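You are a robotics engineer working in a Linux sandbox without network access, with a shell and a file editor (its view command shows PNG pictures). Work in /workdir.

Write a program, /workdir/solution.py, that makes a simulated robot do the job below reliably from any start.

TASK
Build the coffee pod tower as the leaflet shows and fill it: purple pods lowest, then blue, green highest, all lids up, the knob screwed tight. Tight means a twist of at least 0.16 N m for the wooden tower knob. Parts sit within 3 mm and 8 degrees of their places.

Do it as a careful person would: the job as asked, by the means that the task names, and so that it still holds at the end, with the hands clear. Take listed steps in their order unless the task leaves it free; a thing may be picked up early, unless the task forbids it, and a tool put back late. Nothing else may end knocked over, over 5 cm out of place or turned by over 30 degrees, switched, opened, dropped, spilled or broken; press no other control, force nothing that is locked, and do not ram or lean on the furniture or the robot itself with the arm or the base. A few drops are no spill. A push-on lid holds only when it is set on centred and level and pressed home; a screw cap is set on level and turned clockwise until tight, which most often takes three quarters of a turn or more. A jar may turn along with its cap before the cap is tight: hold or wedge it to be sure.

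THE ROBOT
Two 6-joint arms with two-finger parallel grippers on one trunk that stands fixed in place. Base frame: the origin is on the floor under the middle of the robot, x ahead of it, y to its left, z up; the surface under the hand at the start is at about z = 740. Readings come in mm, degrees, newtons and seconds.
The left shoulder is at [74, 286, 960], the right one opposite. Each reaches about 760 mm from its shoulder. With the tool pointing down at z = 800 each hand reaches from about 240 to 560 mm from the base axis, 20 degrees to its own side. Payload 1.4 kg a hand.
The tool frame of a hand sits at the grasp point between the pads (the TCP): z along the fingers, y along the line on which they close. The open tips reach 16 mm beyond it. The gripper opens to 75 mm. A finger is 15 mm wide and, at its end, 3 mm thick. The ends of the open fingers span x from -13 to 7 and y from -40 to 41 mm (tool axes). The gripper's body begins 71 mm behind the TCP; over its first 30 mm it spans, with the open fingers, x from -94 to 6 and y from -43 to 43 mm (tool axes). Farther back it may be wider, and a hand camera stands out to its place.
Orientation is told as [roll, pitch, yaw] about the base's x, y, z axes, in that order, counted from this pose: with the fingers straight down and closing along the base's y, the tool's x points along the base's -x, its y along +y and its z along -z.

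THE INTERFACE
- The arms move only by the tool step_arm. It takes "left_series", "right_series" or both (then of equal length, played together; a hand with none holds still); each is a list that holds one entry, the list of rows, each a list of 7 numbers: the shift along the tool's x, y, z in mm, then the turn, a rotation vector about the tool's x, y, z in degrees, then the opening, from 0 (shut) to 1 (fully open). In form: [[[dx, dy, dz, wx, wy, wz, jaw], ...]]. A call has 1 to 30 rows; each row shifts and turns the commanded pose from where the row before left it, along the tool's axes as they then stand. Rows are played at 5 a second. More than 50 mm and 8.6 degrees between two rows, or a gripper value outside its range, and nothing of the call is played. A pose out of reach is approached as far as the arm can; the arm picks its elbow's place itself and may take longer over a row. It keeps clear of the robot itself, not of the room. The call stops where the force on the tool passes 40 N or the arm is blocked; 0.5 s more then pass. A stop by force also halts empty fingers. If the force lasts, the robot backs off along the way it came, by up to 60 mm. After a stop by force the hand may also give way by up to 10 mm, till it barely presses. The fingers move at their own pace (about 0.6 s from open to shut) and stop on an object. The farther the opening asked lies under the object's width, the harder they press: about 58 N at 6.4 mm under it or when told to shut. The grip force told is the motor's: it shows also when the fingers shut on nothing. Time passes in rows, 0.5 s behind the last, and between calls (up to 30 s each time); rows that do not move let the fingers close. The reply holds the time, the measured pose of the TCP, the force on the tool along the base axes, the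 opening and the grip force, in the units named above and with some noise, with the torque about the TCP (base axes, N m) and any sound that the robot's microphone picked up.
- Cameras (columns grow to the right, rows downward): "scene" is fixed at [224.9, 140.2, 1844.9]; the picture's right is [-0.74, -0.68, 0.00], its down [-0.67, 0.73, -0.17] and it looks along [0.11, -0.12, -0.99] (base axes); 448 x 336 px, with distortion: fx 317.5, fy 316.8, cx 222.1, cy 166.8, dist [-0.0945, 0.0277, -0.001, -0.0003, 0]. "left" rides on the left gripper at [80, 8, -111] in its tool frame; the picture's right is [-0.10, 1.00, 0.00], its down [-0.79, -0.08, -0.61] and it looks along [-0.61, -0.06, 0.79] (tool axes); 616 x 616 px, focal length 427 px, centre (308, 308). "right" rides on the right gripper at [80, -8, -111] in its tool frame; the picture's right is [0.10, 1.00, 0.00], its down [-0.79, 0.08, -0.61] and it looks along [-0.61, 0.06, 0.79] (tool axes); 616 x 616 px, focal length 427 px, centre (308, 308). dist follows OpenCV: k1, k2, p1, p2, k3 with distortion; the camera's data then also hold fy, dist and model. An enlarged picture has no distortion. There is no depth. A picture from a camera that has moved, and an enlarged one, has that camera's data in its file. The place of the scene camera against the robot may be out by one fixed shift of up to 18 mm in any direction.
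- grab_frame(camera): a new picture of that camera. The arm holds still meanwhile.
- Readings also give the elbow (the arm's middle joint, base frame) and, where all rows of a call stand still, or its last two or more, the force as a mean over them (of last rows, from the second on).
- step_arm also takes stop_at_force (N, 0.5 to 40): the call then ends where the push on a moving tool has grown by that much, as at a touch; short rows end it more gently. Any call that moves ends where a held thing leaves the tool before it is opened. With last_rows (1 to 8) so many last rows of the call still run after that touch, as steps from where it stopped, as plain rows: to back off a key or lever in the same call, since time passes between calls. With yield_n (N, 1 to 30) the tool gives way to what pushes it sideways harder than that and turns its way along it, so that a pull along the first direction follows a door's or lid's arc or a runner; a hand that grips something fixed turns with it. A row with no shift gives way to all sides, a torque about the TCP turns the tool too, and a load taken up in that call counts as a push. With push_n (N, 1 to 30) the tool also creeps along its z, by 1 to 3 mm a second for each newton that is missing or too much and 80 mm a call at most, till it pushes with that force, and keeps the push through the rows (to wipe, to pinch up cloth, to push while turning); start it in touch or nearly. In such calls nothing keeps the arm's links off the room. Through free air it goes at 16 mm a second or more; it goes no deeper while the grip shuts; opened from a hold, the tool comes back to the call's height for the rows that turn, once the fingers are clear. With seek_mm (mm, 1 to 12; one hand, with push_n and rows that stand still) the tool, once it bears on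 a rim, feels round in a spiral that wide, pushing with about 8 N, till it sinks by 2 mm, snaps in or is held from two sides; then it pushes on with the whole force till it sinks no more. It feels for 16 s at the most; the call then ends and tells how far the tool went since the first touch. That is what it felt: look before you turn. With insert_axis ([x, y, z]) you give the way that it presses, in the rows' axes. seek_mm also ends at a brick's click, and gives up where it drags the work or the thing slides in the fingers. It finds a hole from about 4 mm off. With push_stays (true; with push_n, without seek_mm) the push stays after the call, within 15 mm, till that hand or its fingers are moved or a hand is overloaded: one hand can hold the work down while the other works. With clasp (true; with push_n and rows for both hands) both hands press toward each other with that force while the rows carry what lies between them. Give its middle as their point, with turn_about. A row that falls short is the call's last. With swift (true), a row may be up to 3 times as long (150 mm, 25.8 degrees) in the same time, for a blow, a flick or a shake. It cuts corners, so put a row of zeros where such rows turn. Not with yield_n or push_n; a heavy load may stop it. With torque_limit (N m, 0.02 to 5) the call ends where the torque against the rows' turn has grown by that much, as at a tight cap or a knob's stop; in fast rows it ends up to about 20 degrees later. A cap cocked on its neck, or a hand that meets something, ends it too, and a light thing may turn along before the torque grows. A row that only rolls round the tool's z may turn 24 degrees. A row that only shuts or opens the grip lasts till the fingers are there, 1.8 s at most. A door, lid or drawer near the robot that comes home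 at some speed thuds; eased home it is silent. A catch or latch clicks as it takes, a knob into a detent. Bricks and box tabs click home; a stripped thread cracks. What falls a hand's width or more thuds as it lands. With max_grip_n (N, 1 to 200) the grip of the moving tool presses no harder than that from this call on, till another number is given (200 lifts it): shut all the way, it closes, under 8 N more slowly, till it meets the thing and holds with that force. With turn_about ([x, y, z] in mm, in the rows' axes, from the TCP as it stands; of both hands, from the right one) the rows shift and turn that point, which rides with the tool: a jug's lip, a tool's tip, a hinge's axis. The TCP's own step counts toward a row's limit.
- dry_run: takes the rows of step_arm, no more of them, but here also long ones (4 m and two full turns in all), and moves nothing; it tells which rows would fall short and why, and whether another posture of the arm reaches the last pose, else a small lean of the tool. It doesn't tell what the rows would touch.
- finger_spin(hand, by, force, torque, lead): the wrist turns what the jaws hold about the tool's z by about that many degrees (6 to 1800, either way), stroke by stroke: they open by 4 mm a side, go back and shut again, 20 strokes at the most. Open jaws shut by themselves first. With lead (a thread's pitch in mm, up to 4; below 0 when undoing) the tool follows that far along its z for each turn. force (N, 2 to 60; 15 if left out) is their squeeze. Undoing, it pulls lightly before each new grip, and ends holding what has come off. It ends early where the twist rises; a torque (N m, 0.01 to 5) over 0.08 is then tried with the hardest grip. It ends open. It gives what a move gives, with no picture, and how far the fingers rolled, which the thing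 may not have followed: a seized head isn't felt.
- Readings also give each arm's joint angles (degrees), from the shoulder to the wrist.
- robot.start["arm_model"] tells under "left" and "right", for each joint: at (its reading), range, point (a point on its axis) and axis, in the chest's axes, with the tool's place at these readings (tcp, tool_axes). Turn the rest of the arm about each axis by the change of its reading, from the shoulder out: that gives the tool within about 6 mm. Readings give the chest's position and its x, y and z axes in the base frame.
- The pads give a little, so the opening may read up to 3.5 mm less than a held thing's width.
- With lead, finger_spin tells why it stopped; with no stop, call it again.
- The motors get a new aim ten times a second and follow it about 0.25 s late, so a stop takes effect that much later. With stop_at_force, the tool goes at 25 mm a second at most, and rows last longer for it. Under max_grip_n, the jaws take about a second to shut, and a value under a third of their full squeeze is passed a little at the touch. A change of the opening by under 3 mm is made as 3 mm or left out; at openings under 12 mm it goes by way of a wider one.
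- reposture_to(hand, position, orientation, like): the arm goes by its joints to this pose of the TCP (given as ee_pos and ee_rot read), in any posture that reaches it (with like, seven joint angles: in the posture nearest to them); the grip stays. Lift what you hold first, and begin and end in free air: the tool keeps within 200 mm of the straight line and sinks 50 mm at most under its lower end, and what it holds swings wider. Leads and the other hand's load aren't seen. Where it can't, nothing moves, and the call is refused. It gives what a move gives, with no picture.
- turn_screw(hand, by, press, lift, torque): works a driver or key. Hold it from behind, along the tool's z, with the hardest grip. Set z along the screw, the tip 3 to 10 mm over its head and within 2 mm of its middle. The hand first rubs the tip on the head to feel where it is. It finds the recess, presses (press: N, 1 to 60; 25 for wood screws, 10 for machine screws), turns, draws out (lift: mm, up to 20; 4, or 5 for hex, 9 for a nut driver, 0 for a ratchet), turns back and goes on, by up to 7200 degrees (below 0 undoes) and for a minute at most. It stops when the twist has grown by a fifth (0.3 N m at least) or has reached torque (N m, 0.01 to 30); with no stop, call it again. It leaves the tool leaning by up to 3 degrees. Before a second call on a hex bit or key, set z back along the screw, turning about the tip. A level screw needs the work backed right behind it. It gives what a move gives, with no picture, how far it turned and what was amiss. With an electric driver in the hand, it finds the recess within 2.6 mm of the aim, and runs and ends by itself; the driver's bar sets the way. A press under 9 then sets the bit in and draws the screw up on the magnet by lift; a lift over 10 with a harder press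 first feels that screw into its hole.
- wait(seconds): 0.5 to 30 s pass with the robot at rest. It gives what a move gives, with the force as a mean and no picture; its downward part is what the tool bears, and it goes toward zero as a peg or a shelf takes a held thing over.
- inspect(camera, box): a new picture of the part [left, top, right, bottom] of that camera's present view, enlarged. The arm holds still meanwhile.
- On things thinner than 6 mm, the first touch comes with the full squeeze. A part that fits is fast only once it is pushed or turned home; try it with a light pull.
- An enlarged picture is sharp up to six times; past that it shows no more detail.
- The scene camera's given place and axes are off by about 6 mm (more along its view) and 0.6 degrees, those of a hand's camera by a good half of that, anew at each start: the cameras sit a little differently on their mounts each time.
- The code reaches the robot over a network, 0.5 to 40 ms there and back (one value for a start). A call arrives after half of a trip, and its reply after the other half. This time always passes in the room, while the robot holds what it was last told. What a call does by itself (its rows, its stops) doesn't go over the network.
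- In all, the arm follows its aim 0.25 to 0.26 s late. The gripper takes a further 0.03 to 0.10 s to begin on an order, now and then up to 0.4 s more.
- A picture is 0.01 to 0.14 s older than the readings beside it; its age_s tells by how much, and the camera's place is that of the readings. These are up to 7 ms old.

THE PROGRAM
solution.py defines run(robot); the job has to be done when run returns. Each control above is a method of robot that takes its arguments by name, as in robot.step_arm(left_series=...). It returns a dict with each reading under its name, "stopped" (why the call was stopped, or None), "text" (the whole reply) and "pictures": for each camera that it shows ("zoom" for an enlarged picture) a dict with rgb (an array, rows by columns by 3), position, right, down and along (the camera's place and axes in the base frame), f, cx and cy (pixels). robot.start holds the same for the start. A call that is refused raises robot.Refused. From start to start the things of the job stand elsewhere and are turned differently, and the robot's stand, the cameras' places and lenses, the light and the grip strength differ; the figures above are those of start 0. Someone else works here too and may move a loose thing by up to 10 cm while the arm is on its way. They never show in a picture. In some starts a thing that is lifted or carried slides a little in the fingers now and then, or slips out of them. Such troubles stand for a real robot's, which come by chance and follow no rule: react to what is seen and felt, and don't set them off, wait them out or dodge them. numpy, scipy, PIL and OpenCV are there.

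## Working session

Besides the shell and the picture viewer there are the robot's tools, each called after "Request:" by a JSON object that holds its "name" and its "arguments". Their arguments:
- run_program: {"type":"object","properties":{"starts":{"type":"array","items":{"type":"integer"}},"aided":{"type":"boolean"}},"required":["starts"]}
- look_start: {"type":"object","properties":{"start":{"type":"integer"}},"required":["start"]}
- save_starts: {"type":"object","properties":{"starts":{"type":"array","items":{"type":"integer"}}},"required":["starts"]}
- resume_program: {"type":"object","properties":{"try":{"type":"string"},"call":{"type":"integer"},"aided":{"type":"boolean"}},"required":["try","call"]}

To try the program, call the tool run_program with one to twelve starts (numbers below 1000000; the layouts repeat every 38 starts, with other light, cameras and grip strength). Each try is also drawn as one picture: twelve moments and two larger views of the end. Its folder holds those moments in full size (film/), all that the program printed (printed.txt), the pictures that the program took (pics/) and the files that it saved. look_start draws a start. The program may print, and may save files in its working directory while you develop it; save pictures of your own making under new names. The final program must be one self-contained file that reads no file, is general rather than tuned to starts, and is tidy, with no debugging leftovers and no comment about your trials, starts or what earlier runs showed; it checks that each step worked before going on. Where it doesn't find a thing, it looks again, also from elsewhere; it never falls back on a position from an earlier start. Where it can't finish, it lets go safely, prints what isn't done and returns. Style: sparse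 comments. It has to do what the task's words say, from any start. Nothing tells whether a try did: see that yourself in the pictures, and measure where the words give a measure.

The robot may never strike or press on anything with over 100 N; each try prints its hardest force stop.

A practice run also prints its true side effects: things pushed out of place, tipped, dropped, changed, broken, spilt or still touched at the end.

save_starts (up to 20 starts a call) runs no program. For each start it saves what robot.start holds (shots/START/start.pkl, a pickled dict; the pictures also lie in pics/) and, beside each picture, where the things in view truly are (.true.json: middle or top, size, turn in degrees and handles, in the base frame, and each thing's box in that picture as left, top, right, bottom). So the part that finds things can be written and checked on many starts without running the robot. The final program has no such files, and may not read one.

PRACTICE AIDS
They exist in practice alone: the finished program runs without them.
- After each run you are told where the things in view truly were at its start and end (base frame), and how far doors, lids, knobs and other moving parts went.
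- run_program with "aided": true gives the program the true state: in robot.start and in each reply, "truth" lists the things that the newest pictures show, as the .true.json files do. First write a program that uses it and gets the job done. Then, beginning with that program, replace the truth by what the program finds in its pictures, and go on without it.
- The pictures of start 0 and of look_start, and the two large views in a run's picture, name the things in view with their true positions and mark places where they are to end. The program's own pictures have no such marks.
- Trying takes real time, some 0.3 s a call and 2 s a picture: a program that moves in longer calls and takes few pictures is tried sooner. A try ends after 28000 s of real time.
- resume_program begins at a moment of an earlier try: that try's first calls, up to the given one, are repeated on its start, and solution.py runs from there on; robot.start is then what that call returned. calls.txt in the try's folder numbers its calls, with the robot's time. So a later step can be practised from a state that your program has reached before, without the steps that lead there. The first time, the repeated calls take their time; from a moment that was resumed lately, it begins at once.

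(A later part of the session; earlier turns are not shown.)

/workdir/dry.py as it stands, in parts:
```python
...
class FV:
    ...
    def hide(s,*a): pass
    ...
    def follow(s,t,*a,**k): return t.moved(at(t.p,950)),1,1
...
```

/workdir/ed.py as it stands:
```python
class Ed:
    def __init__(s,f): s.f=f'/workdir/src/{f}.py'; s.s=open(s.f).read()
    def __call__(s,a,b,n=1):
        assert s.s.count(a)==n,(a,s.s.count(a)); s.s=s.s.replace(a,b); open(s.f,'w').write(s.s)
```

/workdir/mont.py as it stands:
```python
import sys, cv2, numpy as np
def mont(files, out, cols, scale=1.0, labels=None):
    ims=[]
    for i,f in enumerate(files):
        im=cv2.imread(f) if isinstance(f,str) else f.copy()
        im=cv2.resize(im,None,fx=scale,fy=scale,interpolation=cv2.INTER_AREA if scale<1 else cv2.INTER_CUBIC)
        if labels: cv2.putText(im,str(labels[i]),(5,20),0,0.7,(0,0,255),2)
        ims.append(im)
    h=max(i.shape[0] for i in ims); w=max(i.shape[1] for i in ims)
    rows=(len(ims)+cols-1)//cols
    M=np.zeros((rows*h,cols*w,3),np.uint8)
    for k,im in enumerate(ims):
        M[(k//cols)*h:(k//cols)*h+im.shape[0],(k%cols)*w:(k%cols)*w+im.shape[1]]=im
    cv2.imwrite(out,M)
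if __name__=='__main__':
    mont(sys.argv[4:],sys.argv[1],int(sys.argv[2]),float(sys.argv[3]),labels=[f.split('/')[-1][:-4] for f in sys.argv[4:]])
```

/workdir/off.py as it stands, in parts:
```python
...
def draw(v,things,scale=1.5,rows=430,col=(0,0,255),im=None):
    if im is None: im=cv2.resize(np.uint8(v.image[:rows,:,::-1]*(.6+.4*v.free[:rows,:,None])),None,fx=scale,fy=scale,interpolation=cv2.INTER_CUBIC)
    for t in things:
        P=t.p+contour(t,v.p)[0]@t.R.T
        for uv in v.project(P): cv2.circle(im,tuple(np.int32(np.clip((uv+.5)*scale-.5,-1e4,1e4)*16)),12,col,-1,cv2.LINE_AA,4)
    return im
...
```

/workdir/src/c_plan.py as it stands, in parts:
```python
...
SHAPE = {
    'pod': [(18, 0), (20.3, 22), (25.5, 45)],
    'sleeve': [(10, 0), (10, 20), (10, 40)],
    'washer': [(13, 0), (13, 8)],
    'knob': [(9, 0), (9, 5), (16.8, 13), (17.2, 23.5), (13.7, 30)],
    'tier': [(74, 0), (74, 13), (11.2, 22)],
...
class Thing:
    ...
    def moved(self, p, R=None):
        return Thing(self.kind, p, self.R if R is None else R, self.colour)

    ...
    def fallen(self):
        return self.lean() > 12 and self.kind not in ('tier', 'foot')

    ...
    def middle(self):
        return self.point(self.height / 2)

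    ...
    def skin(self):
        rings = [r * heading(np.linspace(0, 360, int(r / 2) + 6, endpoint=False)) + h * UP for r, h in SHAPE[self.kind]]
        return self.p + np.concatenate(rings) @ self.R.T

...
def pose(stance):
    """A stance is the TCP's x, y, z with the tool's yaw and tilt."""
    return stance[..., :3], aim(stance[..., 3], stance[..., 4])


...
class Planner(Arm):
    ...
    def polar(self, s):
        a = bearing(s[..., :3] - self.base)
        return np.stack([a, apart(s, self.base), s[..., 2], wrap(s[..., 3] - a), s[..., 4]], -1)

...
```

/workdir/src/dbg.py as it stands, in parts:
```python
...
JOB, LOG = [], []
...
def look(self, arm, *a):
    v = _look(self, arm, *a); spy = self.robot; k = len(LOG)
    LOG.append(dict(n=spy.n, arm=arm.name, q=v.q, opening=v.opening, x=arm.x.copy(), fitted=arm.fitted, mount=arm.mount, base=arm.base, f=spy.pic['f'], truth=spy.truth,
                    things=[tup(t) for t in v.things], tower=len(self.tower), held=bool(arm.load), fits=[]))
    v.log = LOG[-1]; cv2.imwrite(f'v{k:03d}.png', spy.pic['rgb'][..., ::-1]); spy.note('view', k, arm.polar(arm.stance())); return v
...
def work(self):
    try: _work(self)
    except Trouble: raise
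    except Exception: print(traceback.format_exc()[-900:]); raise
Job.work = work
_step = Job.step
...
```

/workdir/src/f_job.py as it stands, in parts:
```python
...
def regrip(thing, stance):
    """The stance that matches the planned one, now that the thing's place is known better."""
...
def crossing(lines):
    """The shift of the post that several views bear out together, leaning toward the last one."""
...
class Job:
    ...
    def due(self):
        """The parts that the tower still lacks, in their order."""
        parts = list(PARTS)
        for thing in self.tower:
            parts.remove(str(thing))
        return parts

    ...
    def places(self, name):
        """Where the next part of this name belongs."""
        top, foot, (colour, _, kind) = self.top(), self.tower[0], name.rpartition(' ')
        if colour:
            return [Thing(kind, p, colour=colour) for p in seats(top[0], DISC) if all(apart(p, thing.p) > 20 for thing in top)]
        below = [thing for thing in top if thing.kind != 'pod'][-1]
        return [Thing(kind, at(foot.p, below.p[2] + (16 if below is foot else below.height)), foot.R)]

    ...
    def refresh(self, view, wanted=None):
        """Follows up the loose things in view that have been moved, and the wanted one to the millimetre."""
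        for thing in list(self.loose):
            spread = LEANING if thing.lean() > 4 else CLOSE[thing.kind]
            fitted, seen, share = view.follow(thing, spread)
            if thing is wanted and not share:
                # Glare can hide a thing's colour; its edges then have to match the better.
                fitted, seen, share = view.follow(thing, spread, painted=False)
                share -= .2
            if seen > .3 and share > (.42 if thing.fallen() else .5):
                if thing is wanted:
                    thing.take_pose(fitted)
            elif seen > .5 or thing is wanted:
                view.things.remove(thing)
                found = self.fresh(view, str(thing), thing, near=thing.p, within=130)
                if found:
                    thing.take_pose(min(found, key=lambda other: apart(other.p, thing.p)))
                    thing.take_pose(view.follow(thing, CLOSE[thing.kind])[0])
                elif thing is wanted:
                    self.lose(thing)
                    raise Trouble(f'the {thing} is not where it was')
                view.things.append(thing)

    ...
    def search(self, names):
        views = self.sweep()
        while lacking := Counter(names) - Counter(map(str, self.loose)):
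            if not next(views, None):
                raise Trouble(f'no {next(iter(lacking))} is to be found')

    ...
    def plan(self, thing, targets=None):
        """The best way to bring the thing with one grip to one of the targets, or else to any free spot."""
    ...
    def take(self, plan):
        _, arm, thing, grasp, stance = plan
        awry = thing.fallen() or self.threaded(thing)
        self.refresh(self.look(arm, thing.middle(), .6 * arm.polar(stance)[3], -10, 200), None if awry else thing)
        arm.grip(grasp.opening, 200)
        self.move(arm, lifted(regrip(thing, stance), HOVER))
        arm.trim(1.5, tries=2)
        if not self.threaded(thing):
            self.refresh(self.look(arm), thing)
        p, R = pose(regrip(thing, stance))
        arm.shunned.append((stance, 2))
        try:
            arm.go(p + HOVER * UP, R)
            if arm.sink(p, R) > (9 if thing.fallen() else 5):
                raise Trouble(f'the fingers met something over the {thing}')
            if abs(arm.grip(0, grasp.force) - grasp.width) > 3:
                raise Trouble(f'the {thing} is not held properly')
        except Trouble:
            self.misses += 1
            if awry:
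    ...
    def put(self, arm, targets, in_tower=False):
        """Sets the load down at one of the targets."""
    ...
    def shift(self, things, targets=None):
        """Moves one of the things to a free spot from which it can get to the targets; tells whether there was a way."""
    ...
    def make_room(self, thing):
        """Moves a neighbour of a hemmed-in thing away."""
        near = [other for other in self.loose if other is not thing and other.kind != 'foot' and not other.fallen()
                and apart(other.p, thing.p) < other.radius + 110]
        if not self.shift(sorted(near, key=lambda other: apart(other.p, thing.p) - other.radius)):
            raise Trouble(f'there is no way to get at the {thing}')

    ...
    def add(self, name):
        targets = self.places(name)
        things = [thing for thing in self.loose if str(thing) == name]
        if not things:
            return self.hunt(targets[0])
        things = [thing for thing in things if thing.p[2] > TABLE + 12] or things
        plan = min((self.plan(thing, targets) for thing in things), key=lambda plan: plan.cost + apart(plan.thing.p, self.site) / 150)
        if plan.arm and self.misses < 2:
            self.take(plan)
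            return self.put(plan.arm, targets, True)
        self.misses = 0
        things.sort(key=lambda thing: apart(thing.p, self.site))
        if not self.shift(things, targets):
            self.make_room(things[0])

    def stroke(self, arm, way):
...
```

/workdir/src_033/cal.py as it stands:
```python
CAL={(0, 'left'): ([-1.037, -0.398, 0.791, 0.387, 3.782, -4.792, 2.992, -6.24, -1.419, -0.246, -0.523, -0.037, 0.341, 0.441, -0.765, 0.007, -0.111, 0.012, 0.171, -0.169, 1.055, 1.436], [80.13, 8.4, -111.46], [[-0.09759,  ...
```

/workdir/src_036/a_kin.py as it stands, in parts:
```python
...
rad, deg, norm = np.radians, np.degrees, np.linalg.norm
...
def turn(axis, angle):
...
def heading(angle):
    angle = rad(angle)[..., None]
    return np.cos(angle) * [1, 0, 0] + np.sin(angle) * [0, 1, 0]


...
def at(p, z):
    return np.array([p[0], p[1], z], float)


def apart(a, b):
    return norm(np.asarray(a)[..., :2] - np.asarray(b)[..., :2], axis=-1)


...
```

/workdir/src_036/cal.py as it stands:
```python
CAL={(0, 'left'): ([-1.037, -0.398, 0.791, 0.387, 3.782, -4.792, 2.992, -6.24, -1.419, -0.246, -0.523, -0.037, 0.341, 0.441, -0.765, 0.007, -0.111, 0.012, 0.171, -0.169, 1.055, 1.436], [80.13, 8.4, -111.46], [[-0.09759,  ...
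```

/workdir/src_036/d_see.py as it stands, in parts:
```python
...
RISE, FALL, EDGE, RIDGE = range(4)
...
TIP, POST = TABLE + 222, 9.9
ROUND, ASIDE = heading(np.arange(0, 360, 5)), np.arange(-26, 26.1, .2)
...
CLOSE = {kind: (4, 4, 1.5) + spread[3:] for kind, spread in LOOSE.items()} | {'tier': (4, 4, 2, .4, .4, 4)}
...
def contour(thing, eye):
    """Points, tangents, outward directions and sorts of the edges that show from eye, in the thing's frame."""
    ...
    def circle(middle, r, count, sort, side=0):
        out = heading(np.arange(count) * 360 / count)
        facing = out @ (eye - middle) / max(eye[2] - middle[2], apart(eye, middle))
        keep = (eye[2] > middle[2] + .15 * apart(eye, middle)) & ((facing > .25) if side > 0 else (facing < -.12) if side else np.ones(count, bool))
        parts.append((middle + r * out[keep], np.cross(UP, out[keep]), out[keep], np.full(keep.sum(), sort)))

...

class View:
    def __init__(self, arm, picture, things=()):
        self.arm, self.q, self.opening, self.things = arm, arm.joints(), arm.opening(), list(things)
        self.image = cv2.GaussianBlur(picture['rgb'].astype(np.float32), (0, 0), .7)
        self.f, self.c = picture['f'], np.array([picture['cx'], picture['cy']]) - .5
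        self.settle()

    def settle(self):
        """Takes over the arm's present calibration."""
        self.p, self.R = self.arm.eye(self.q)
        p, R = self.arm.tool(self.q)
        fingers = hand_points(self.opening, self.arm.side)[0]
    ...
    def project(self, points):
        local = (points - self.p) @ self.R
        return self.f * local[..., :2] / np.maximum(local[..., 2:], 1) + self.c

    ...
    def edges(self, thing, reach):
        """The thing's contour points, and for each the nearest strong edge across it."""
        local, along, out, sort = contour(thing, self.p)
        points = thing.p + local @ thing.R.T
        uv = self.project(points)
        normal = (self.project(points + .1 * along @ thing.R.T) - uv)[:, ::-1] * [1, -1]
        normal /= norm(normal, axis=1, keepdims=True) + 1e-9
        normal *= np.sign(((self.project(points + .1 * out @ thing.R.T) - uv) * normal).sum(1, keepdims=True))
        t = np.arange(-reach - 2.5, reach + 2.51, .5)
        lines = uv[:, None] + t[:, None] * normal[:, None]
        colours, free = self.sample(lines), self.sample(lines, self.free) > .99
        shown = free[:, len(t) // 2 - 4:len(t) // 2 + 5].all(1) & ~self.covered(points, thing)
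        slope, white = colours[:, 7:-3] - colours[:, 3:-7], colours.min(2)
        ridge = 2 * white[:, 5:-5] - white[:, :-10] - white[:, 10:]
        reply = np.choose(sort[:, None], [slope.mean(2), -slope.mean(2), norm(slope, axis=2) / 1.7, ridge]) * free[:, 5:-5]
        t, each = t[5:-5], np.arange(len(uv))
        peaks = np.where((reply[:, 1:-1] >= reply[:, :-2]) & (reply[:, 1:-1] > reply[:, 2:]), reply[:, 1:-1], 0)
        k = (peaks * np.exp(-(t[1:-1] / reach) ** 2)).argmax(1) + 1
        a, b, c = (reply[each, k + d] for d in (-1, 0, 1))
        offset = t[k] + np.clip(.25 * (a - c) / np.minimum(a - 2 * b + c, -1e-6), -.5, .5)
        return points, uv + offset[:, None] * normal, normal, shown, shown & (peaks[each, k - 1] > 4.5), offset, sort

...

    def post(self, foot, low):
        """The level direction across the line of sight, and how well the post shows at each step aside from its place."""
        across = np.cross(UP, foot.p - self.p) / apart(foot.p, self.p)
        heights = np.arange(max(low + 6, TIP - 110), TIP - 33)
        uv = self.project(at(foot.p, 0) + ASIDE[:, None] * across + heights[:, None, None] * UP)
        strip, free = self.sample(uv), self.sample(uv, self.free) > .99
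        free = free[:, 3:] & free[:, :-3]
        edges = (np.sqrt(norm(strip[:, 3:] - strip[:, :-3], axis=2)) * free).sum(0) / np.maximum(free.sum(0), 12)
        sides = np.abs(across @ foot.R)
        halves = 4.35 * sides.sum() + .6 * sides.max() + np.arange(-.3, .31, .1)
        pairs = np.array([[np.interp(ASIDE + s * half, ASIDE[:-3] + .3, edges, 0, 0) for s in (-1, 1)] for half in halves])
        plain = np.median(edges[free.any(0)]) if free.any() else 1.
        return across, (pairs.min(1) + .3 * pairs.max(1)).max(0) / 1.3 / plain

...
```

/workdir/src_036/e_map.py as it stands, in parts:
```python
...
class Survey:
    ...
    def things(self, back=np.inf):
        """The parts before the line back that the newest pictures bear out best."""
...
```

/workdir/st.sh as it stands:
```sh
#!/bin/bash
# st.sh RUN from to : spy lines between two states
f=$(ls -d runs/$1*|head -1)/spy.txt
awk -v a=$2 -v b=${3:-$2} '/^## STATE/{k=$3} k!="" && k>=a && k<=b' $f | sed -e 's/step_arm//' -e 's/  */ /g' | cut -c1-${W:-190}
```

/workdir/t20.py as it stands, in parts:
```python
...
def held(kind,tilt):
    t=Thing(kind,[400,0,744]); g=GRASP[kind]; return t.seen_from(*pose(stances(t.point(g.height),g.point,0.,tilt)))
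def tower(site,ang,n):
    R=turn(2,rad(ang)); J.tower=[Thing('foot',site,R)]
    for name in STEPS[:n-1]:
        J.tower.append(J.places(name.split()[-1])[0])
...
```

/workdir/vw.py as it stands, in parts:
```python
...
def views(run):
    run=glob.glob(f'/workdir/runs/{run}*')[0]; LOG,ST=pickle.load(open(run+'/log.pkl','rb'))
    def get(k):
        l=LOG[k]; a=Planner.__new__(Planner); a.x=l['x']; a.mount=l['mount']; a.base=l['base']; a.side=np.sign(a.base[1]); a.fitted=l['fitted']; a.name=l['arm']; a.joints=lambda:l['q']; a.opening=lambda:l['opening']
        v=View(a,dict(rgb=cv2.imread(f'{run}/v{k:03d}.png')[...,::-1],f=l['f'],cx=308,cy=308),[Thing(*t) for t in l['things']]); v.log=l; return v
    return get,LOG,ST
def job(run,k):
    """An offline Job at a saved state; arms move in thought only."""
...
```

```bash
cd /workdir; cat dry_a.txt dry_b.txt | cut -c1-260; ./st.sh 037_start37 41 46 | grep '##' | cut -c1-200 | head -60; OMP_NUM_THREADS=1 python vw.py 037_start37 137 138 139 140
```

```text
3 src 27 [399. 218.] takes 22 38s  
4 src 24 [450. 257.] takes 25 68s  
5 src 22 [504. 154.] takes 27 249s  
6 src 15 [419. 122.] takes 24 178s  
7 src 31 [521. 212.] takes 25 83s  
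8 src 24 [538. 111.] takes 26 121s  
9 src 15 [408. 174.] takes 22 140s  
10 src 26 [393. 224.] takes 21 91s  
11 src 6 [447. 174.] takes 26 137s  
12 src 20 [530.  82.] takes 27 114s  
13 src 29 [513. 220.] takes 25 100s  
14 src 6 [422. 196.] takes 25 125s  
15 src 30 [506. 116.] takes 25 132s  
16 src 18 [435.  61.] takes 24 158s  
17 src 24 [385. 164.] takes 23 107s  
18 src 29 [488. 102.] takes 24 71s  
19 src 20 [526. 101.] takes 27 86s  
20 src 29 [440.  67.] takes 22 107s  
21 src 12 [467. 198.] takes 25 93s  
22 src 25 [392.  60.] takes 22 85s  
23 src 3 [474.  69.] takes 24 94s  
24 src 9 [430. 168.] takes 23 71s  
25 src 17 [355.  88.] takes 24 100s  
26 src 28 [398.  55.] takes 22 86s  
27 src 2 [413.  67.] takes 22 72s  
28 src 22 [519. 210.] takes 27 81s  
29 src 30 [449. 155.] takes 25 85s  
30 src 5 [434.  60.] takes 25 90s  
31 src 19 [368. 189.] takes 22 68s  
55 src 31 [516.  88.] takes 25 38s  
56 src 9 [358. 258.] takes 22 52s  
57 src 4 [442. 227.] takes 23 168s  
58 src 17 [518.  94.] takes 24 244s  
59 src 26 [508.  66.] takes 23 132s  
60 src 7 [360.  52.] takes 22 192s  
61 src 15 [498. 189.] takes 26 112s  
62 src 15 [493. 213.] takes 25 105s  
63 src 16 [539.  84.] takes 24 85s  
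64 src 17 [452.  55.] takes 24 114s  
65 src 7 [451. 123.] takes 23 125s  
66 src 31 [483.  56.] takes 24 96s  
67 src 26 [378. 154.] takes 23 147s  
68 src 17 [512. 190.] takes 24 79s  
69 src 3 [452. 232.] takes 22 115s  
70 src 22 [489. 112.] takes 25 81s  
71 src 31 [453. 209.] takes 21 69s  
72 src 31 [356.  91.] takes 23 85s  
73 src 27 [411. 100.] takes 23 108s  
75 src 22 [383. 187.] takes 22 77s  
76 src 19 [537. 191.] takes 28 71s  
77 src 3 [457.  94.] takes 24 94s  
78 src 24 [524. 155.] takes 28 81s  
79 src 5 [368. 245.] takes 21 77s  
80 src 30 [358.  48.] takes 20 70s  
81 src 3 [394. 242.] takes 22 73s  
82 src 24 [513.  88.] takes 26 98s  
83 src 25 [363. 180.] takes 25 86s  
84 src 22 [522. 206.] takes 26 59s  
85 src 24 [442. 143.] takes 23 64s  
86 src 31 [387. 177.] takes 21 85s  
## STATE 41 tower 17 call 1304 t 1501.2 cpu 224
## > confirm (<green pod [462.2 96.7 884. ] lean 0.0 yaw 0.0>)
## view 133 [-26.9 449.5 954.9 36.8 -20.4]
## > perch (view, <green pod [462.2 96.7 884. ] lean 0.0 yaw 0.0>)
## < align [-0. -0. 0.]
## follow <green pod [462.5 96.6 883.8] lean 0.1 yaw -0.0> moved [ 0.2 -0.1 -0.2] seen 0.82 share 0.89
## < perch <green pod [462.5 96.6 883.8] lean 0.1 yaw -0.0>
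## < confirm True
## STATE 42 tower 18 call 1306 t 1501.9 cpu 225
## > add (sleeve)
## > shift ((<sleeve [ 385.4 -372.8 742.9] lean 0.1 yaw 0.1>), (<sleeve [413.1 87. 902. ] lean 0.0 yaw 56.2>))
## > take (plan(3.3 right <sleeve [ 385.4 -372.8 742.9] lean 0.1 yaw 0.1> [-12.6 332.3 780.9 2.6 -10. ] (33, (0, 0, 5), 36, 15, 19.1)))
## view 134 [-11.3 330.9 835.1 -1.3 -10. ]
## follow <sleeve [ 385.7 -372. 740.8] lean 0.2 yaw 0.1> moved [ 0.3 0.8 -2.1] seen 1.00 share 0.82
## view 135 [-12.4 332.4 828.8 2.4 -10. ]
## follow <sleeve [ 385.9 -372.2 740.1] lean 0.3 yaw 0.1> moved [ 0.2 -0.2 -0.8] seen 1.00 share 0.93
## > sink ([ 385. -372. 778.], R)
## < sink -0.25
## > put (right, (<sleeve [242. 36. 740.] lean 0.0 yaw 0.1>))
## > exact (right, [241.6 35.1 807.4 70. -9.7], <sleeve [242. 36. 740.] lean 0.0 yaw 0.1>, False)
## view 136 [ 61.6 381.3 807.4 8.4 -9.7]
## > gauge (view)
## follow <sleeve [242.2 35.9 768.9] lean 0.3 yaw 79.5> moved [-0.1 0.8 -1.4] seen 0.60 share 0.50
## follow <sleeve [242.2 36. 768.9] lean 0.3 yaw 79.5> moved [-0.1 0.9 2.5] seen 0.59 share 0.48
## follow <sleeve [240.8 32.9 768.6] lean 7.8 yaw 79.6> moved [-0.3 0.8 -2. ] seen 0.58 share 0.53
## follow <sleeve [242.2 35.9 769.2] lean 0.0 yaw 79.5> moved [-1.2 -2.3 -1.4] seen 0.60 share 0.50
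## follow <sleeve [243.3 39.5 762.6] lean 1.9 yaw 79.5> moved [1. 4.4 0.2] seen 0.60 share 0.39
## follow <sleeve [240.2 30.6 769.1] lean 12.8 yaw 79.8> moved [ 0.3 2.1 -2.1] seen 0.59 share 0.50
## follow <sleeve [241.9 34.7 772.2] lean 3.4 yaw 79.6> moved [-2.8 -7. 1. ] seen 0.58 share 0.41
## follow <sleeve [242.3 36.4 767.8] lean 1.0 yaw 79.5> moved [1.5 5.4 1.2] seen 0.60 share 0.59
## follow <sleeve [242.3 36.1 768.9] lean 0.2 yaw 79.5> moved [-1.5 -3.1 2.2] seen 0.60 share 0.48
## follow <sleeve [241.9 35.5 758.6] lean 0.4 yaw 79.5> moved [-0.4 0.4 1.2] seen 0.66 share 0.12
## < gauge <sleeve [ 4.4 0.4 38.8] lean 169.3 yaw 170.0>
## < exact ([241.2 33.3 778.9], R)
## > sink ([241.2 33.3 778.4], R)
## < sink -0.46
## < shift True
## STATE 43 tower 18 call 1340 t 1543.4 cpu 229
## > add (sleeve)
## > take (plan(8.4 left <sleeve [242. 36. 740.] lean 0.0 yaw 0.1> [-55.3 318.8 777.7 -24.7 -20. ] (33, (0, 0, 5), 36, 15, 19.1)))
## view 137 [-56.9 333.4 836.8 1.5 0. ]
## follow <sleeve [241. 34.8 738.8] lean 0.2 yaw 0.1> moved [-1. -1.2 -1.2] seen 1.00 share 0.00
## ! take Trouble('the sleeve is not where it was')
## ! add Trouble('the sleeve is not where it was')
## STATE 44 tower 18 call 1344 t 1556.1 cpu 231
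## > hunt (<sleeve [242. 36. 740.] lean 0.0 yaw 0.1>)
## view 138 [-54.2 301.6 901.4 -46.2 -0. ]
## STATE 45 tower 18 call 1347 t 1559.3 cpu 232
## > add (sleeve)
## > take (plan(8.4 left <sleeve [240.4 35.5 742. ] lean 0.2 yaw -0.0> [-55.5 318.3 779.7 -24.5 -20. ] (33, (0, 0, 5), 36, 15, 19.1)))
## view 139 [-57.2 332.9 838.8 1.5 0. ]
## follow <sleeve [240.8 35.3 740. ] lean 0.3 yaw -0.0> moved [ 0.4 -0.2 -2. ] seen 1.00 share 0.00
## follow <sleeve [240.8 35.5 740.6] lean 0.3 yaw -0.0> moved [ 0.4 -0. -1.4] seen 1.00 share 0.46
## ! take Trouble('the sleeve is not where it was')
## ! add Trouble('the sleeve is not where it was')
## STATE 46 tower 18 call 1350 t 1563.6 cpu 233
## > hunt (<sleeve [240.4 35.5 742. ] lean 0.2 yaw -0.0>)
## view 140 [-56.5 300.5 901.4 -14.2 -0. ]
```

View /workdir/view/m.png

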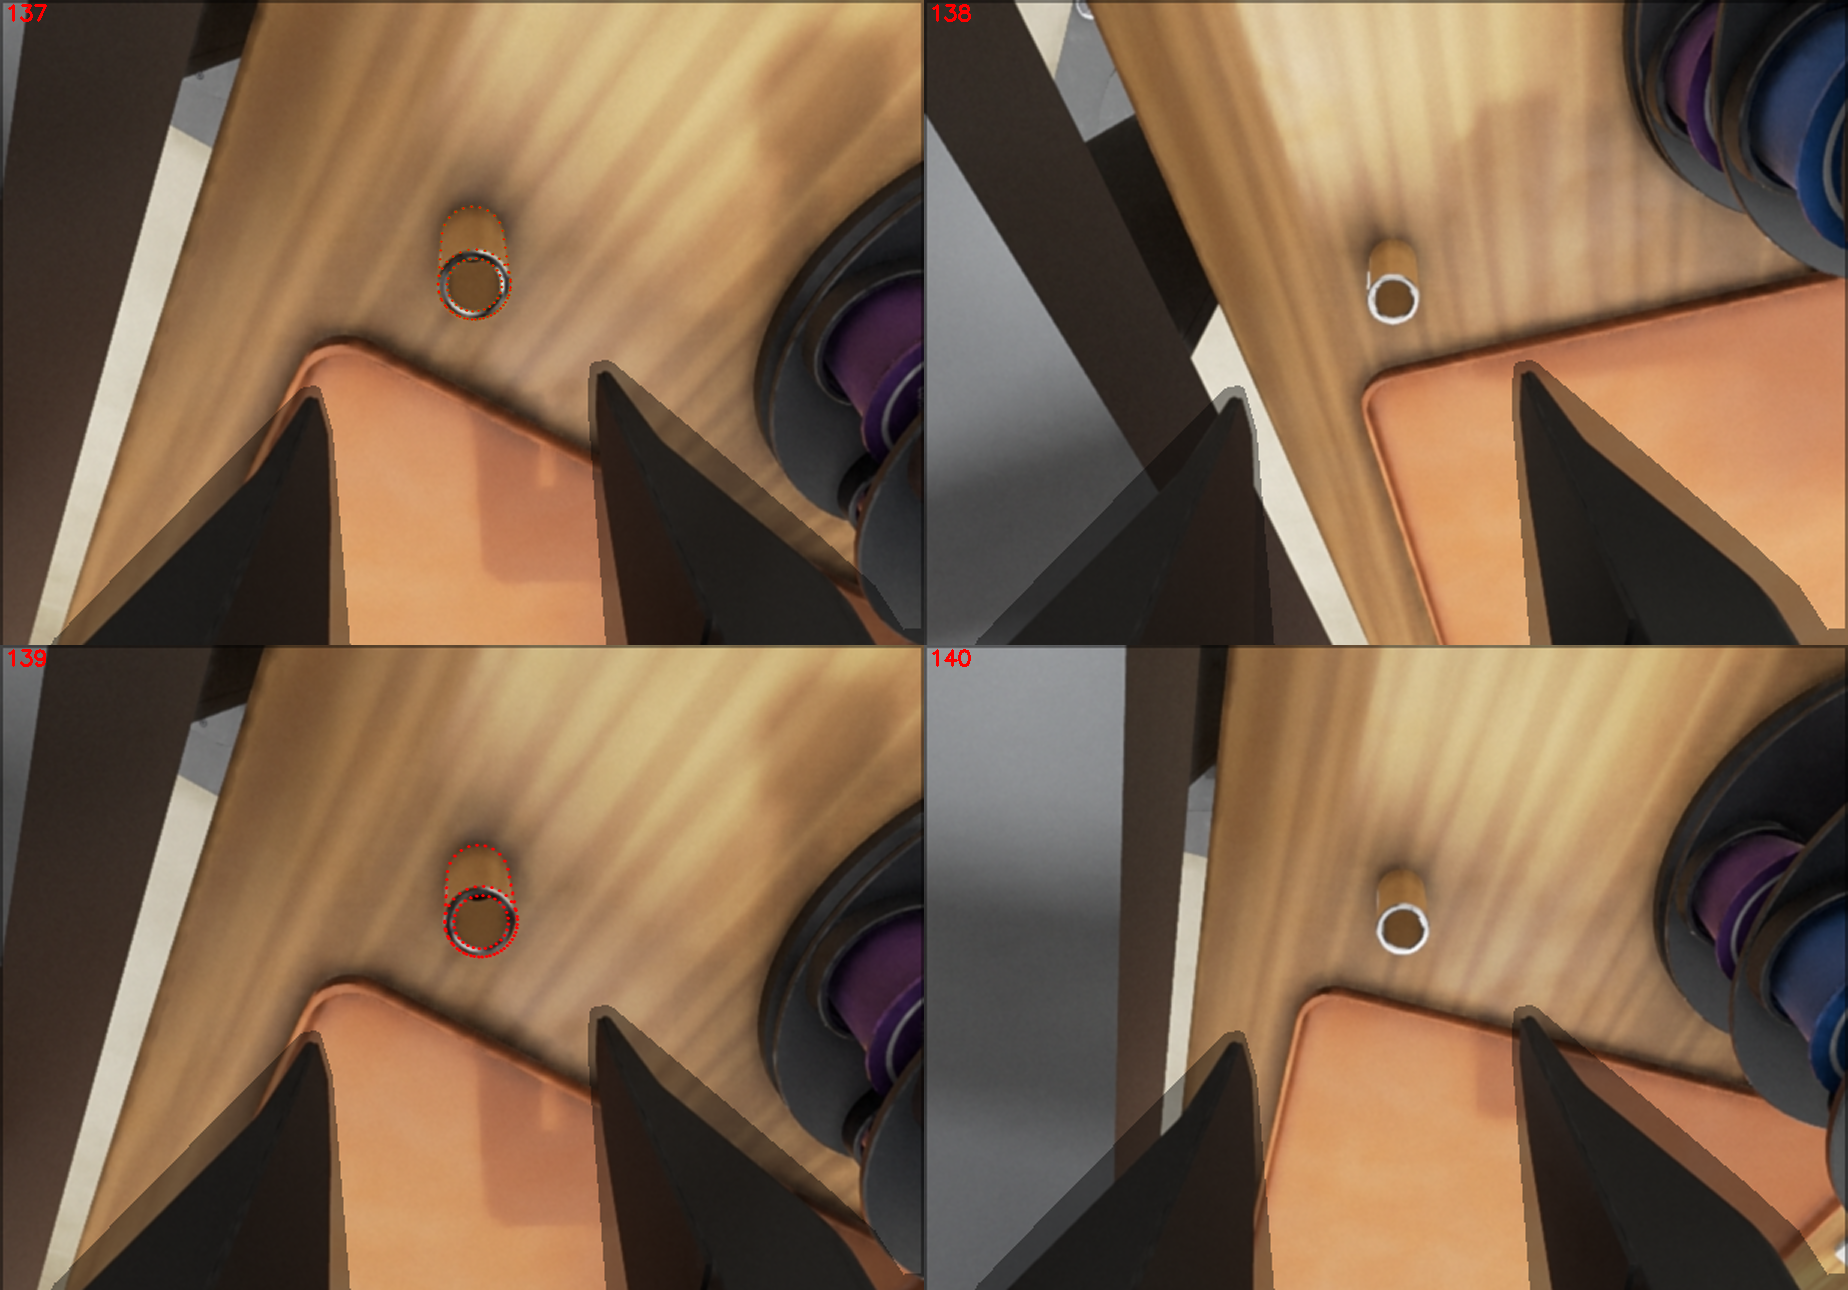

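```bash
cd /workdir && pkill -f dry.py; cat > t9.py <<'EOF'
import off
from vw import *
import re
C=off.contour; MODE=[0]
def contour2(t,eye):
    r=C(t,eye)
    if MODE[0] and t.kind=='sleeve': r[3]=np.where(r[3]==EDGE,EDGE,EDGE)
    return r
off.contour=contour2
rng=np.random.default_rng(0); neg=[]
for d in sorted(glob.glob('runs/03[3-7]*')):
    run=d.split('/')[1]; get,LOG,ST=views(run); n=0
    for l in open(d+'/spy.txt'):
        if l.startswith('## > take'):
            m=re.search(r'<sleeve \[([^\]]*)\] lean ([\d.]+)',l); n=2 if m and float(m[2])<4 else 0
            if n: p=np.array(m[1].split(),float)
        if l.startswith('## ! take'): n=0
        if l.startswith('## view') and n:
            n-=1; k=int(l.split()[2]); v=get(k); t=Thing('sleeve',p); out=[]
            MODE[0]=0; a,_,sa=v.follow(t,CLOSE['sleeve']); a2,_,sa2=v.follow(t,CLOSE['sleeve'],painted=False)
            MODE[0]=1; b,_,sb=v.follow(t,CLOSE['sleeve'],painted=False)
            for _ in range(2):
                q=t.moved(a2.p+rng.uniform(25,50)*heading(rng.uniform(0,360))); f,seen,s=v.follow(q,CLOSE['sleeve'],painted=False)
                if seen>.3 and not any(o.kind=='sleeve' and apart(o.p,f.p)<8 for o in v.things): neg.append(s)
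            if sa<.7 or sb<.7 or norm(a.p-b.p)>1.2: print(run,k,2-n,f'{sa:.2f} {sa2:.2f} edge {sb:.2f}',b.p-a2.p,flush=True)
            if sa>.5: p=a.p
print(len(neg),np.sort(neg)[::-1][:20])
EOF
OMP_NUM_THREADS=1 python t9.py
```

```text
033_start10 74 2 0.68 0.68 edge 0.71 [-0.69 -0.63  0.48]
033_start10 102 2 0.68 0.68 edge 0.63 [ 1.12 -0.29 -0.97]
033_start10 147 1 0.93 0.93 edge 0.74 [ 1.52 -1.54 -1.35]
033_start10 176 1 0.31 0.31 edge 0.62 [10.5  -2.35 -8.76]
033_start10 177 2 0.37 0.37 edge 0.41 [ 1.03 -0.66 -0.15]
033_start10 179 1 0.67 0.67 edge 0.74 [-0.06  0.    0.01]
033_start12 103 1 0.70 0.70 edge 0.70 [-0.5   0.78  0.82]
033_start12 142 2 0.68 0.68 edge 0.69 [ 0.01 -0.   -0.03]
033_start14 97 2 0.66 0.66 edge 0.70 [ 0.35 -0.53 -0.64]
033_start14 126 2 0.64 0.64 edge 0.64 [-0.79 -0.11  0.22]
033_start15 112 1 0.88 0.88 edge 0.46 [-2.85  0.36 -0.02]
033_start15 142 2 0.57 0.57 edge 0.65 [-1.01 -0.52  0.24]
033_start15 150 2 0.68 0.68 edge 0.67 [-0.06 -0.03  0.  ]
033_start15 153 2 0.70 0.70 edge 0.70 [-0.21  0.09  0.15]
033_start15 156 2 0.64 0.64 edge 0.66 [ 0.28  0.1  -0.44]
033_start16 68 2 0.71 0.71 edge 0.70 [-0.07  0.07 -0.05]
033_start16 97 2 0.66 0.66 edge 0.66 [-0.48 -0.02  0.15]
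033_start16 132 1 0.79 0.79 edge 0.74 [-0.86 -0.13  0.91]
033_start16 133 2 0.58 0.58 edge 0.68 [ 0.11  0.02 -0.11]
033_start19 80 2 0.68 0.68 edge 0.66 [ 1.9   1.13 -1.18]
033_start19 138 2 0.61 0.61 edge 0.62 [-0.96 -0.46  0.71]
034_start20 106 1 0.75 0.75 edge 0.43 [-0.18  0.38  2.51]
034_start20 107 2 0.65 0.65 edge 0.62 [-0.77  1.4   0.64]
036_start26 141 1 0.00 0.00 edge 0.00 [0. 0. 0.]
036_start27 71 1 0.73 0.73 edge 0.70 [ 0.33  0.12 -0.2 ]
036_start27 106 1 0.71 0.71 edge 0.70 [ 0.28  0.1  -0.19]
036_start27 107 2 0.69 0.69 edge 0.67 [ 0.12  0.06 -0.19]
036_start27 109 2 0.64 0.64 edge 0.66 [ 0.38 -0.01 -0.22]
036_start27 111 1 0.00 0.12 edge 0.14 [0.34 0.59 1.06]
036_start30 99 1 0.74 0.74 edge 0.42 [ 0.04 -0.03  2.3 ]
036_start31 68 2 0.77 0.77 edge 0.59 [ 0.35 -0.35 -0.6 ]
037_start28 129 2 0.76 0.76 edge 0.70 [ 0.55 -0.5  -0.78]
037_start34 102 2 0.67 0.67 edge 0.62 [ 0.28  0.36 -0.38]
037_start35 115 2 0.84 0.84 edge 0.86 [ 1.63  0.36 -0.8 ]
037_start36 70 1 0.64 0.64 edge 0.64 [-0.49 -0.12  0.21]
037_start36 71 2 0.61 0.61 edge 0.65 [-0.12  0.    0.05]
037_start37 71 2 0.73 0.73 edge 0.68 [-1.61 -1.03  0.96]
037_start37 137 1 0.00 0.53 edge 0.85 [ 0.07 -0.15 -0.53]
037_start37 139 1 0.00 0.43 edge 0.72 [ 0.09 -0.33 -1.12]
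037_start37 141 1 0.00 0.46 edge 0.75 [ 0.31 -0.51 -1.49]
037_start37 143 1 0.00 0.46 edge 0.73 [-0.03 -0.18 -0.47]
037_start37 145 1 0.00 0.49 edge 0.73 [ 0.17 -0.35 -1.04]
037_start37 147 1 0.00 0.49 edge 0.75 [ 0.23 -0.4  -1.08]
037_start37 149 1 0.00 0.47 edge 0.78 [ 0.26 -0.42 -0.97]
037_start37 151 1 0.00 0.47 edge 0.77 [ 0.17 -0.47 -1.38]
037_start37 153 1 0.00 0.50 edge 0.75 [ 0.31 -0.3  -0.85]
037_start37 155 1 0.00 0.54 edge 0.83 [ 0.28 -0.38 -1.  ]
037_start37 157 1 0.27 0.49 edge 0.78 [ 0.27 -0.43 -1.02]
617 [0.43 0.42 0.41 0.4  0.39 0.38 0.38 0.37 0.37 0.37 0.36 0.36 0.36 0.36 0.36 0.35 0.34 0.34 0.34 0.34]
```

```bash
cd /workdir && cat > e_tmp.py <<'EOF'
from ed import Ed
r=Ed('d_see')
r('''class View:
    def __init__''','''class View:
    dazzled = False

    def __init__''')
r('''        local, along, out, sort = contour(thing, self.p)
        points = thing.p + local @ thing.R.T
''','''        local, along, out, sort = contour(thing, self.p)
        sort = np.maximum(sort, EDGE * self.dazzled)
        points = thing.p + local @ thing.R.T
''')
r('''    def post(self, foot, low):''','''    def squint(self, thing, spread):
        """As follow, where glare or mirroring hide a thing's colour and shades; its edges then have to match the better."""
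        self.dazzled = True
        fitted, seen, share = self.follow(thing, spread, painted=False)
        self.dazzled = False
        return fitted, seen, share - .16

    def post(self, foot, low):''')
r=Ed('f_job')
r('''            fitted, seen, share = view.follow(thing, spread)
            if thing is wanted and not share:
                # Glare can hide a thing's colour; its edges then have to match the better.
                fitted, seen, share = view.follow(thing, spread, painted=False)
                share -= .2
            if seen > .3 and share > (.42 if thing.fallen() else .5):
''','''            least = .42 if thing.fallen() else .5
            fitted, seen, share = view.follow(thing, spread)
            if thing is wanted and share <= least:
                fitted, seen, share = view.squint(thing, spread)
            if seen > .3 and share > least:
''')
r('''        self.refresh(self.look(arm, thing.middle(), .6 * arm.polar(stance)[3], -10, 200), None if awry else thing)
''','''        distance = 200 + 45 * (self.misses % 3)
        self.misses += 1
        arm.shunned.append((stance, 2))
        self.refresh(self.look(arm, thing.middle(), .6 * arm.polar(stance)[3], -10, distance), None if awry else thing)
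''')
r('''        p, R = pose(regrip(thing, stance))
        arm.shunned.append((stance, 2))
''','''        p, R = pose(regrip(thing, stance))
''')
r('''        except Trouble:
            self.misses += 1
            if awry:''','''        except Trouble:
            if awry:''')
r('''        if plan.arm and self.misses < 2:
            self.take(plan)
            return self.put(plan.arm, targets, True)
        self.misses = 0
        things.sort(key=lambda thing: apart(thing.p, self.site))
        if not self.shift(things, targets):
            self.make_room(things[0])
''','''        if plan.arm and self.misses % 3 < 2:
            self.take(plan)
            return self.put(plan.arm, targets, True)
        things.sort(key=lambda thing: apart(thing.p, self.site))
        if not self.shift(things, targets):
            self.misses += 1
            self.make_room(things[0])
''')
EOF
python e_tmp.py; rm e_tmp.py; ./mk.sh src/dbg.py
cat > t10.py <<'EOF'
from vw import *
import re
rng=np.random.default_rng(0); neg={k:[] for k in SHAPE}; pos={k:[] for k in SHAPE}
for d in sorted(glob.glob('runs/03[67]*')):
    run=d.split('/')[1]; get,LOG,ST=views(run); n=0
    for l in open(d+'/spy.txt'):
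        if l.startswith('## > take'):
            m=re.search(r'(\w+) \[([^\]]*)\] lean ([\d.]+) yaw ([-\d.]+)',l); n=2 if m and float(m[3])<4 and (m[1]!='pod' or rng.random()<.2) else 0
            if n: p=np.array(m[2].split(),float)
        if l.startswith('## ! take'): n=0
        if l.startswith('## view') and n:
            n-=1; k=int(l.split()[2]); v=get(k); t=Thing(m[1],p,turn(2,rad(float(m[4]))))
            a,_,sa=v.squint(t,CLOSE[t.kind]); pos[t.kind].append(sa)
            if sa>.5: p=a.p
            for _ in range(3):
                q=t.moved(a.p+rng.uniform(20,80)*heading(rng.uniform(0,360))); f,seen,s=v.squint(q,CLOSE[t.kind])
                if seen>.3 and not any(o.kind==t.kind and apart(o.p,f.p)<8 for o in v.things): neg[t.kind].append(s)
for k in SHAPE: print(k,len(neg[k]),np.sort(neg[k])[::-1][:6],len(pos[k]),np.percentile(pos[k] or [0],[5,20,50]))
EOF
OMP_NUM_THREADS=1 python t10.py
```

```text
pod 272 [0.21 0.2  0.18 0.17 0.16 0.16] 92 [0.66 0.7  0.73]
sleeve 398 [0.28 0.27 0.26 0.23 0.22 0.21] 139 [0.5  0.59 0.69]
washer 71 [0.36 0.31 0.23 0.22 0.19 0.17] 26 [0.7  0.76 0.77]
knob 78 [0.17 0.11 0.07 0.05 0.04 0.04] 26 [0.58 0.65 0.71]
tier 239 [0.6  0.28 0.27 0.23 0.22 0.21] 84 [0.67 0.72 0.76]
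foot 0 [] 0 [0. 0. 0.]
```

```bash
cd /workdir && ./st.sh 037_start34 27 27 | grep '##' | grep -v follow | cut -c1-200 | head -40; echo;  ./st.sh 037_start35 26 33 | grep '##' | grep -v follow | grep -v 'sink' | cut -c1-200 | head -120
```

```text
## STATE 27 tower 12 call 872 t 1026.1 cpu 184
## > add (sleeve)
## > take (plan(8.1 right <sleeve [ 540.5 -174.4 743. ] lean 0.0 yaw -0.1> [ 14.4 494.3 779.8 45.6 -40. ] (33, (0, 0, 5), 36, 15, 19.1)))
## view 101 [ 15.2 485.2 840.9 29.4 -10. ]
## view 102 [ 14.1 494.3 829.3 45.9 -40. ]
## > sink ([ 538.6 -179.1 780. ], R)
## < sink -2.35
## > put (right, (<sleeve [414.2 130.2 840. ] lean 0.0 yaw 63.7>), True)
## > exact (right, [ 412.1 127.7 1018.1 50. -39.6], <sleeve [414.2 130.2 840. ] lean 0.0 yaw 63.7>, True)
## > sight (right, [ 412.1 127.7 1018.1 50. -39.6], <sleeve [414.2 130.2 840. ] lean 0.0 yaw 63.7>)
## view 103 [ 58.7 560.4 1018.2 -8.7 -39.6]
## > gauge (view)
## < gauge <sleeve [19.5 0. 28.1] lean 137.4 yaw -113.1>
## view 104 [ 42.3 558.9 1018.2 7.7 -39.6]
## > gauge (view)
## < gauge <sleeve [19. -0. 27.5] lean 139.9 yaw -113.6>
## view 105 [ 50.5 553.9 1018.2 -0.5 -39.6]
## > gauge (view)
## < gauge <sleeve [18.9 -0.1 28.4] lean 138.2 yaw -113.2>
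## ! sight Trouble('the post is not where it was')
## ! exact Trouble('the post is not where it was')
## ! put Trouble('the post is not where it was')
## ! add Trouble('the post is not where it was')

## STATE 26 tower 12 call 807 t 960.5 cpu 161
## > add (sleeve)
## > take (plan(6.6 right <sleeve [ 465.2 -311.1 743. ] lean 0.2 yaw 0.1> [ -1.8 402.2 779.9 21.8 -40. ] (33, (0, 0, 5), 36, 15, 19.1)))
## view 95 [ -0.7 395.8 842.9 14.1 -10. ]
## view 96 [ -1.7 401.2 830.8 21.7 -40. ]
## > put (right, (<sleeve [422.3 99.9 840. ] lean 0.0 yaw 60.9>), True)
## > exact (right, [ 420.4 97.6 1021. 50. -40.3], <sleeve [422.3 99.9 840. ] lean 0.0 yaw 60.9>, True)
## > sight (right, [ 420.4 97.6 1021. 50. -40.3], <sleeve [422.3 99.9 840. ] lean 0.0 yaw 60.9>)
## view 97 [ 56.3 539.3 1021. -6.3 -40.3]
## > gauge (view)
## < gauge <sleeve [22.3 0.3 27.7] lean 138.6 yaw -154.1>
## view 98 [ 39.4 545.4 1021. 10.6 -40.3]
## > gauge (view)
## < gauge <sleeve [21.8 0.3 27.8] lean 139.6 yaw -154.4>
## view 99 [ 47.8 536.4 1021. 2.2 -40.3]
## > gauge (view)
## < gauge <sleeve [21.7 0.2 28. ] lean 139.6 yaw -154.4>
## ! sight Trouble('the post is not where it was')
## ! exact Trouble('the post is not where it was')
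## ! put Trouble('the post is not where it was')
## ! add Trouble('the post is not where it was')
## STATE 27 tower 12 call 837 t 993.8 cpu 163
## > lay (right)
## STATE 28 tower 12 call 853 t 1011.0 cpu 164
## > locate ()
## view 100 [-30.1 370.2 943.7 1.2 -20. ]
## STATE 29 tower 12 call 857 t 1020.5 cpu 169
## > hunt (<sleeve [ 557.4 -227.4 744.8] lean 0.5 yaw 0.1>)
## view 101 [ 9.3 450.2 901.9 -1. -10. ]
## STATE 30 tower 12 call 861 t 1034.3 cpu 170
## > add (sleeve)
## > take (plan(7.3 right <sleeve [ 560.2 -226.4 742. ] lean 0.1 yaw 0.0> [ 8.3 502.2 778.9 11.7 -40. ] (33, (0, 0, 5), 36, 15, 19.1)))
## view 102 [ 9.3 497.9 841.9 -0.9 -10. ]
## view 103 [ 8.3 500.6 830.8 11.7 -40. ]
## > put (right, (<sleeve [423.6 99.6 840. ] lean 0.0 yaw 62.1>), True)
## > exact (right, [ 421.3 97. 1018.8 50. -40.3], <sleeve [423.6 99.6 840. ] lean 0.0 yaw 62.1>, True)
## > sight (right, [ 421.3 97. 1018.8 50. -40.3], <sleeve [423.6 99.6 840. ] lean 0.0 yaw 62.1>)
## view 104 [ 56.2 539.4 1018.9 -6.2 -40.3]
## > gauge (view)
## < gauge <sleeve [19.8 0.1 28.9] lean 137.8 yaw -153.7>
## view 105 [ 39.3 545.7 1018.9 10.7 -40.3]
## > gauge (view)
## < gauge <sleeve [20. 0.1 27.7] lean 139.7 yaw -154.3>
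## view 106 [ 47.7 536.6 1018.9 2.3 -40.3]
## > gauge (view)
## < gauge <sleeve [20. 0.1 27.6] lean 139.7 yaw -154.3>
## < sight [-2.3 3.9 0. ]
## < exact ([419.3 100.9 874.3], R)
## > lower (right, <sleeve [423.6 99.6 840. ] lean 0.0 yaw 62.1>, [419.3 100.9 874.3], R)
## > enter (right, [419.3 100.9 996.3], R, 9)
## < enter [417.7 99. 996.3]
## > square (right, [417.7 99. 874.3], R, 976.28)
## > thread (right, 865.50, 12)
## > slide (899.78, 12)
## < slide 60.16
## view 107 [ 48. 535.8 949.8 2. -40.9]
## > gauge (view)
## < gauge <sleeve [21.5 0. 28. ] lean 133.8 yaw -152.0>
## > slide (900.43, 12)
## < slide 54.54
## view 108 [ 47.9 535.3 956.4 2.1 -46.2]
## > gauge (view)
## < gauge <sleeve [20.8 -0. 28.9] lean 133.8 yaw -152.1>
## > slide (900.33, 12)
## < slide 57.36
## view 109 [ 47.8 531.3 951.7 2.3 -47.7]
## > gauge (view)
## < gauge <sleeve [21.2 0.1 28.5] lean 134.0 yaw -152.0>
## > slide (900.65, 12)
## < slide 59.02
## view 110 [ 48. 535.7 947.5 2.2 -44.8]
## > gauge (view)
## < gauge <sleeve [21.3 0.9 28.7] lean 133.9 yaw -152.0>
## > slide (900.93, 12)
## < slide 57.90
## view 111 [ 48.2 537.1 949.4 2.1 -44.6]
## > gauge (view)
## < gauge <sleeve [21.6 1.1 28.3] lean 133.7 yaw -151.9>
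## > slide (900.50, 12)
## < slide 46.29
## ! thread Trouble('the sleeve sticks on the post')
## ! lower Trouble('the sleeve sticks on the post')
## ! put Trouble('the sleeve sticks on the post')
## ! add Trouble('the sleeve sticks on the post')
## STATE 31 tower 12 call 1129 t 1242.9 cpu 175
## > lay (right)
## STATE 32 tower 12 call 1143 t 1258.5 cpu 175
## > locate ()
## view 112 [-30.1 371.5 943.7 1.2 -20. ]
## STATE 33 tower 12 call 1147 t 1267.9 cpu 181
## > hunt (<sleeve [ 522. -243.1 743.1] lean 1.2 yaw -0.2>)
## view 113 [ 8.4 466.2 861.6 -46.3 -0. ]
```

```bash
cd /workdir && cat > t11.py <<'EOF'
from vw import *
ims=[]
for run,st,ks in eval(sys.argv[1]):
    get,LOG,ST=views(run); J=job(run,st); lines=[]
    for k in ks:
        v=get(k); F=v.log['fits']; held=Thing(*max(F,key=lambda f:f[3])[1]); v.hide(held.skin())
        tg=J.places(J.due()[0])[0]
        a,s=v.post(J.tower[0],tg.p[2]); lines.append((a,s))
        pk=[i for i in np.argsort(-s) if 0<i<len(s)-1 and s[i]>=s[i-1] and s[i]>=s[i+1]][:3]
        print(run,k,a,[(round(ASIDE[i],1),round(float(s[i]),2)) for i in pk])
        im=draw(v,[held],1.5,col=(0,255,0))
        for h in range(int(max(tg.p[2]+6,TIP-110)),int(TIP-33),6):
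            for sd in (-1,1): cv2.circle(im,tuple(np.int32(v.project(at(J.tower[0].p,h)+sd*6*a)*1.5)),1,(0,0,255),-1)
        ims.append(im[100:,150:780])
    try: print(crossing(lines))
    except Trouble as e: print(e)
mont(ims,'/workdir/view/m.png',3,1)
EOF
OMP_NUM_THREADS=1 python t11.py "[('037_start34',27,(103,104,105)),('037_start35',26,(97,98,99))]"
```

```text
037_start34 103 [-0.37  0.93  0.  ] [(np.float64(12.6), 1.72), (np.float64(6.4), 1.48), (np.float64(14.4), 1.24)]
037_start34 104 [-1.    0.09  0.  ] [(np.float64(1.4), 2.89), (np.float64(15.6), 2.31), (np.float64(4.4), 2.1)]
037_start34 105 [-0.81  0.58  0.  ] [(np.float64(2.2), 2.78), (np.float64(0.2), 2.28), (np.float64(-11.0), 2.18)]
the post is not where it was
037_start35 97 [-0.36  0.93  0.  ] [(np.float64(12.4), 1.59), (np.float64(12.8), 1.52), (np.float64(6.4), 1.35)]
037_start35 98 [-0.99  0.11  0.  ] [(np.float64(2.0), 3.84), (np.float64(15.2), 2.79), (np.float64(5.4), 2.54)]
037_start35 99 [-0.81  0.59  0.  ] [(np.float64(0.8), 3.33), (np.float64(-10.2), 2.06), (np.float64(-0.8), 2.05)]
the post is not where it was
```

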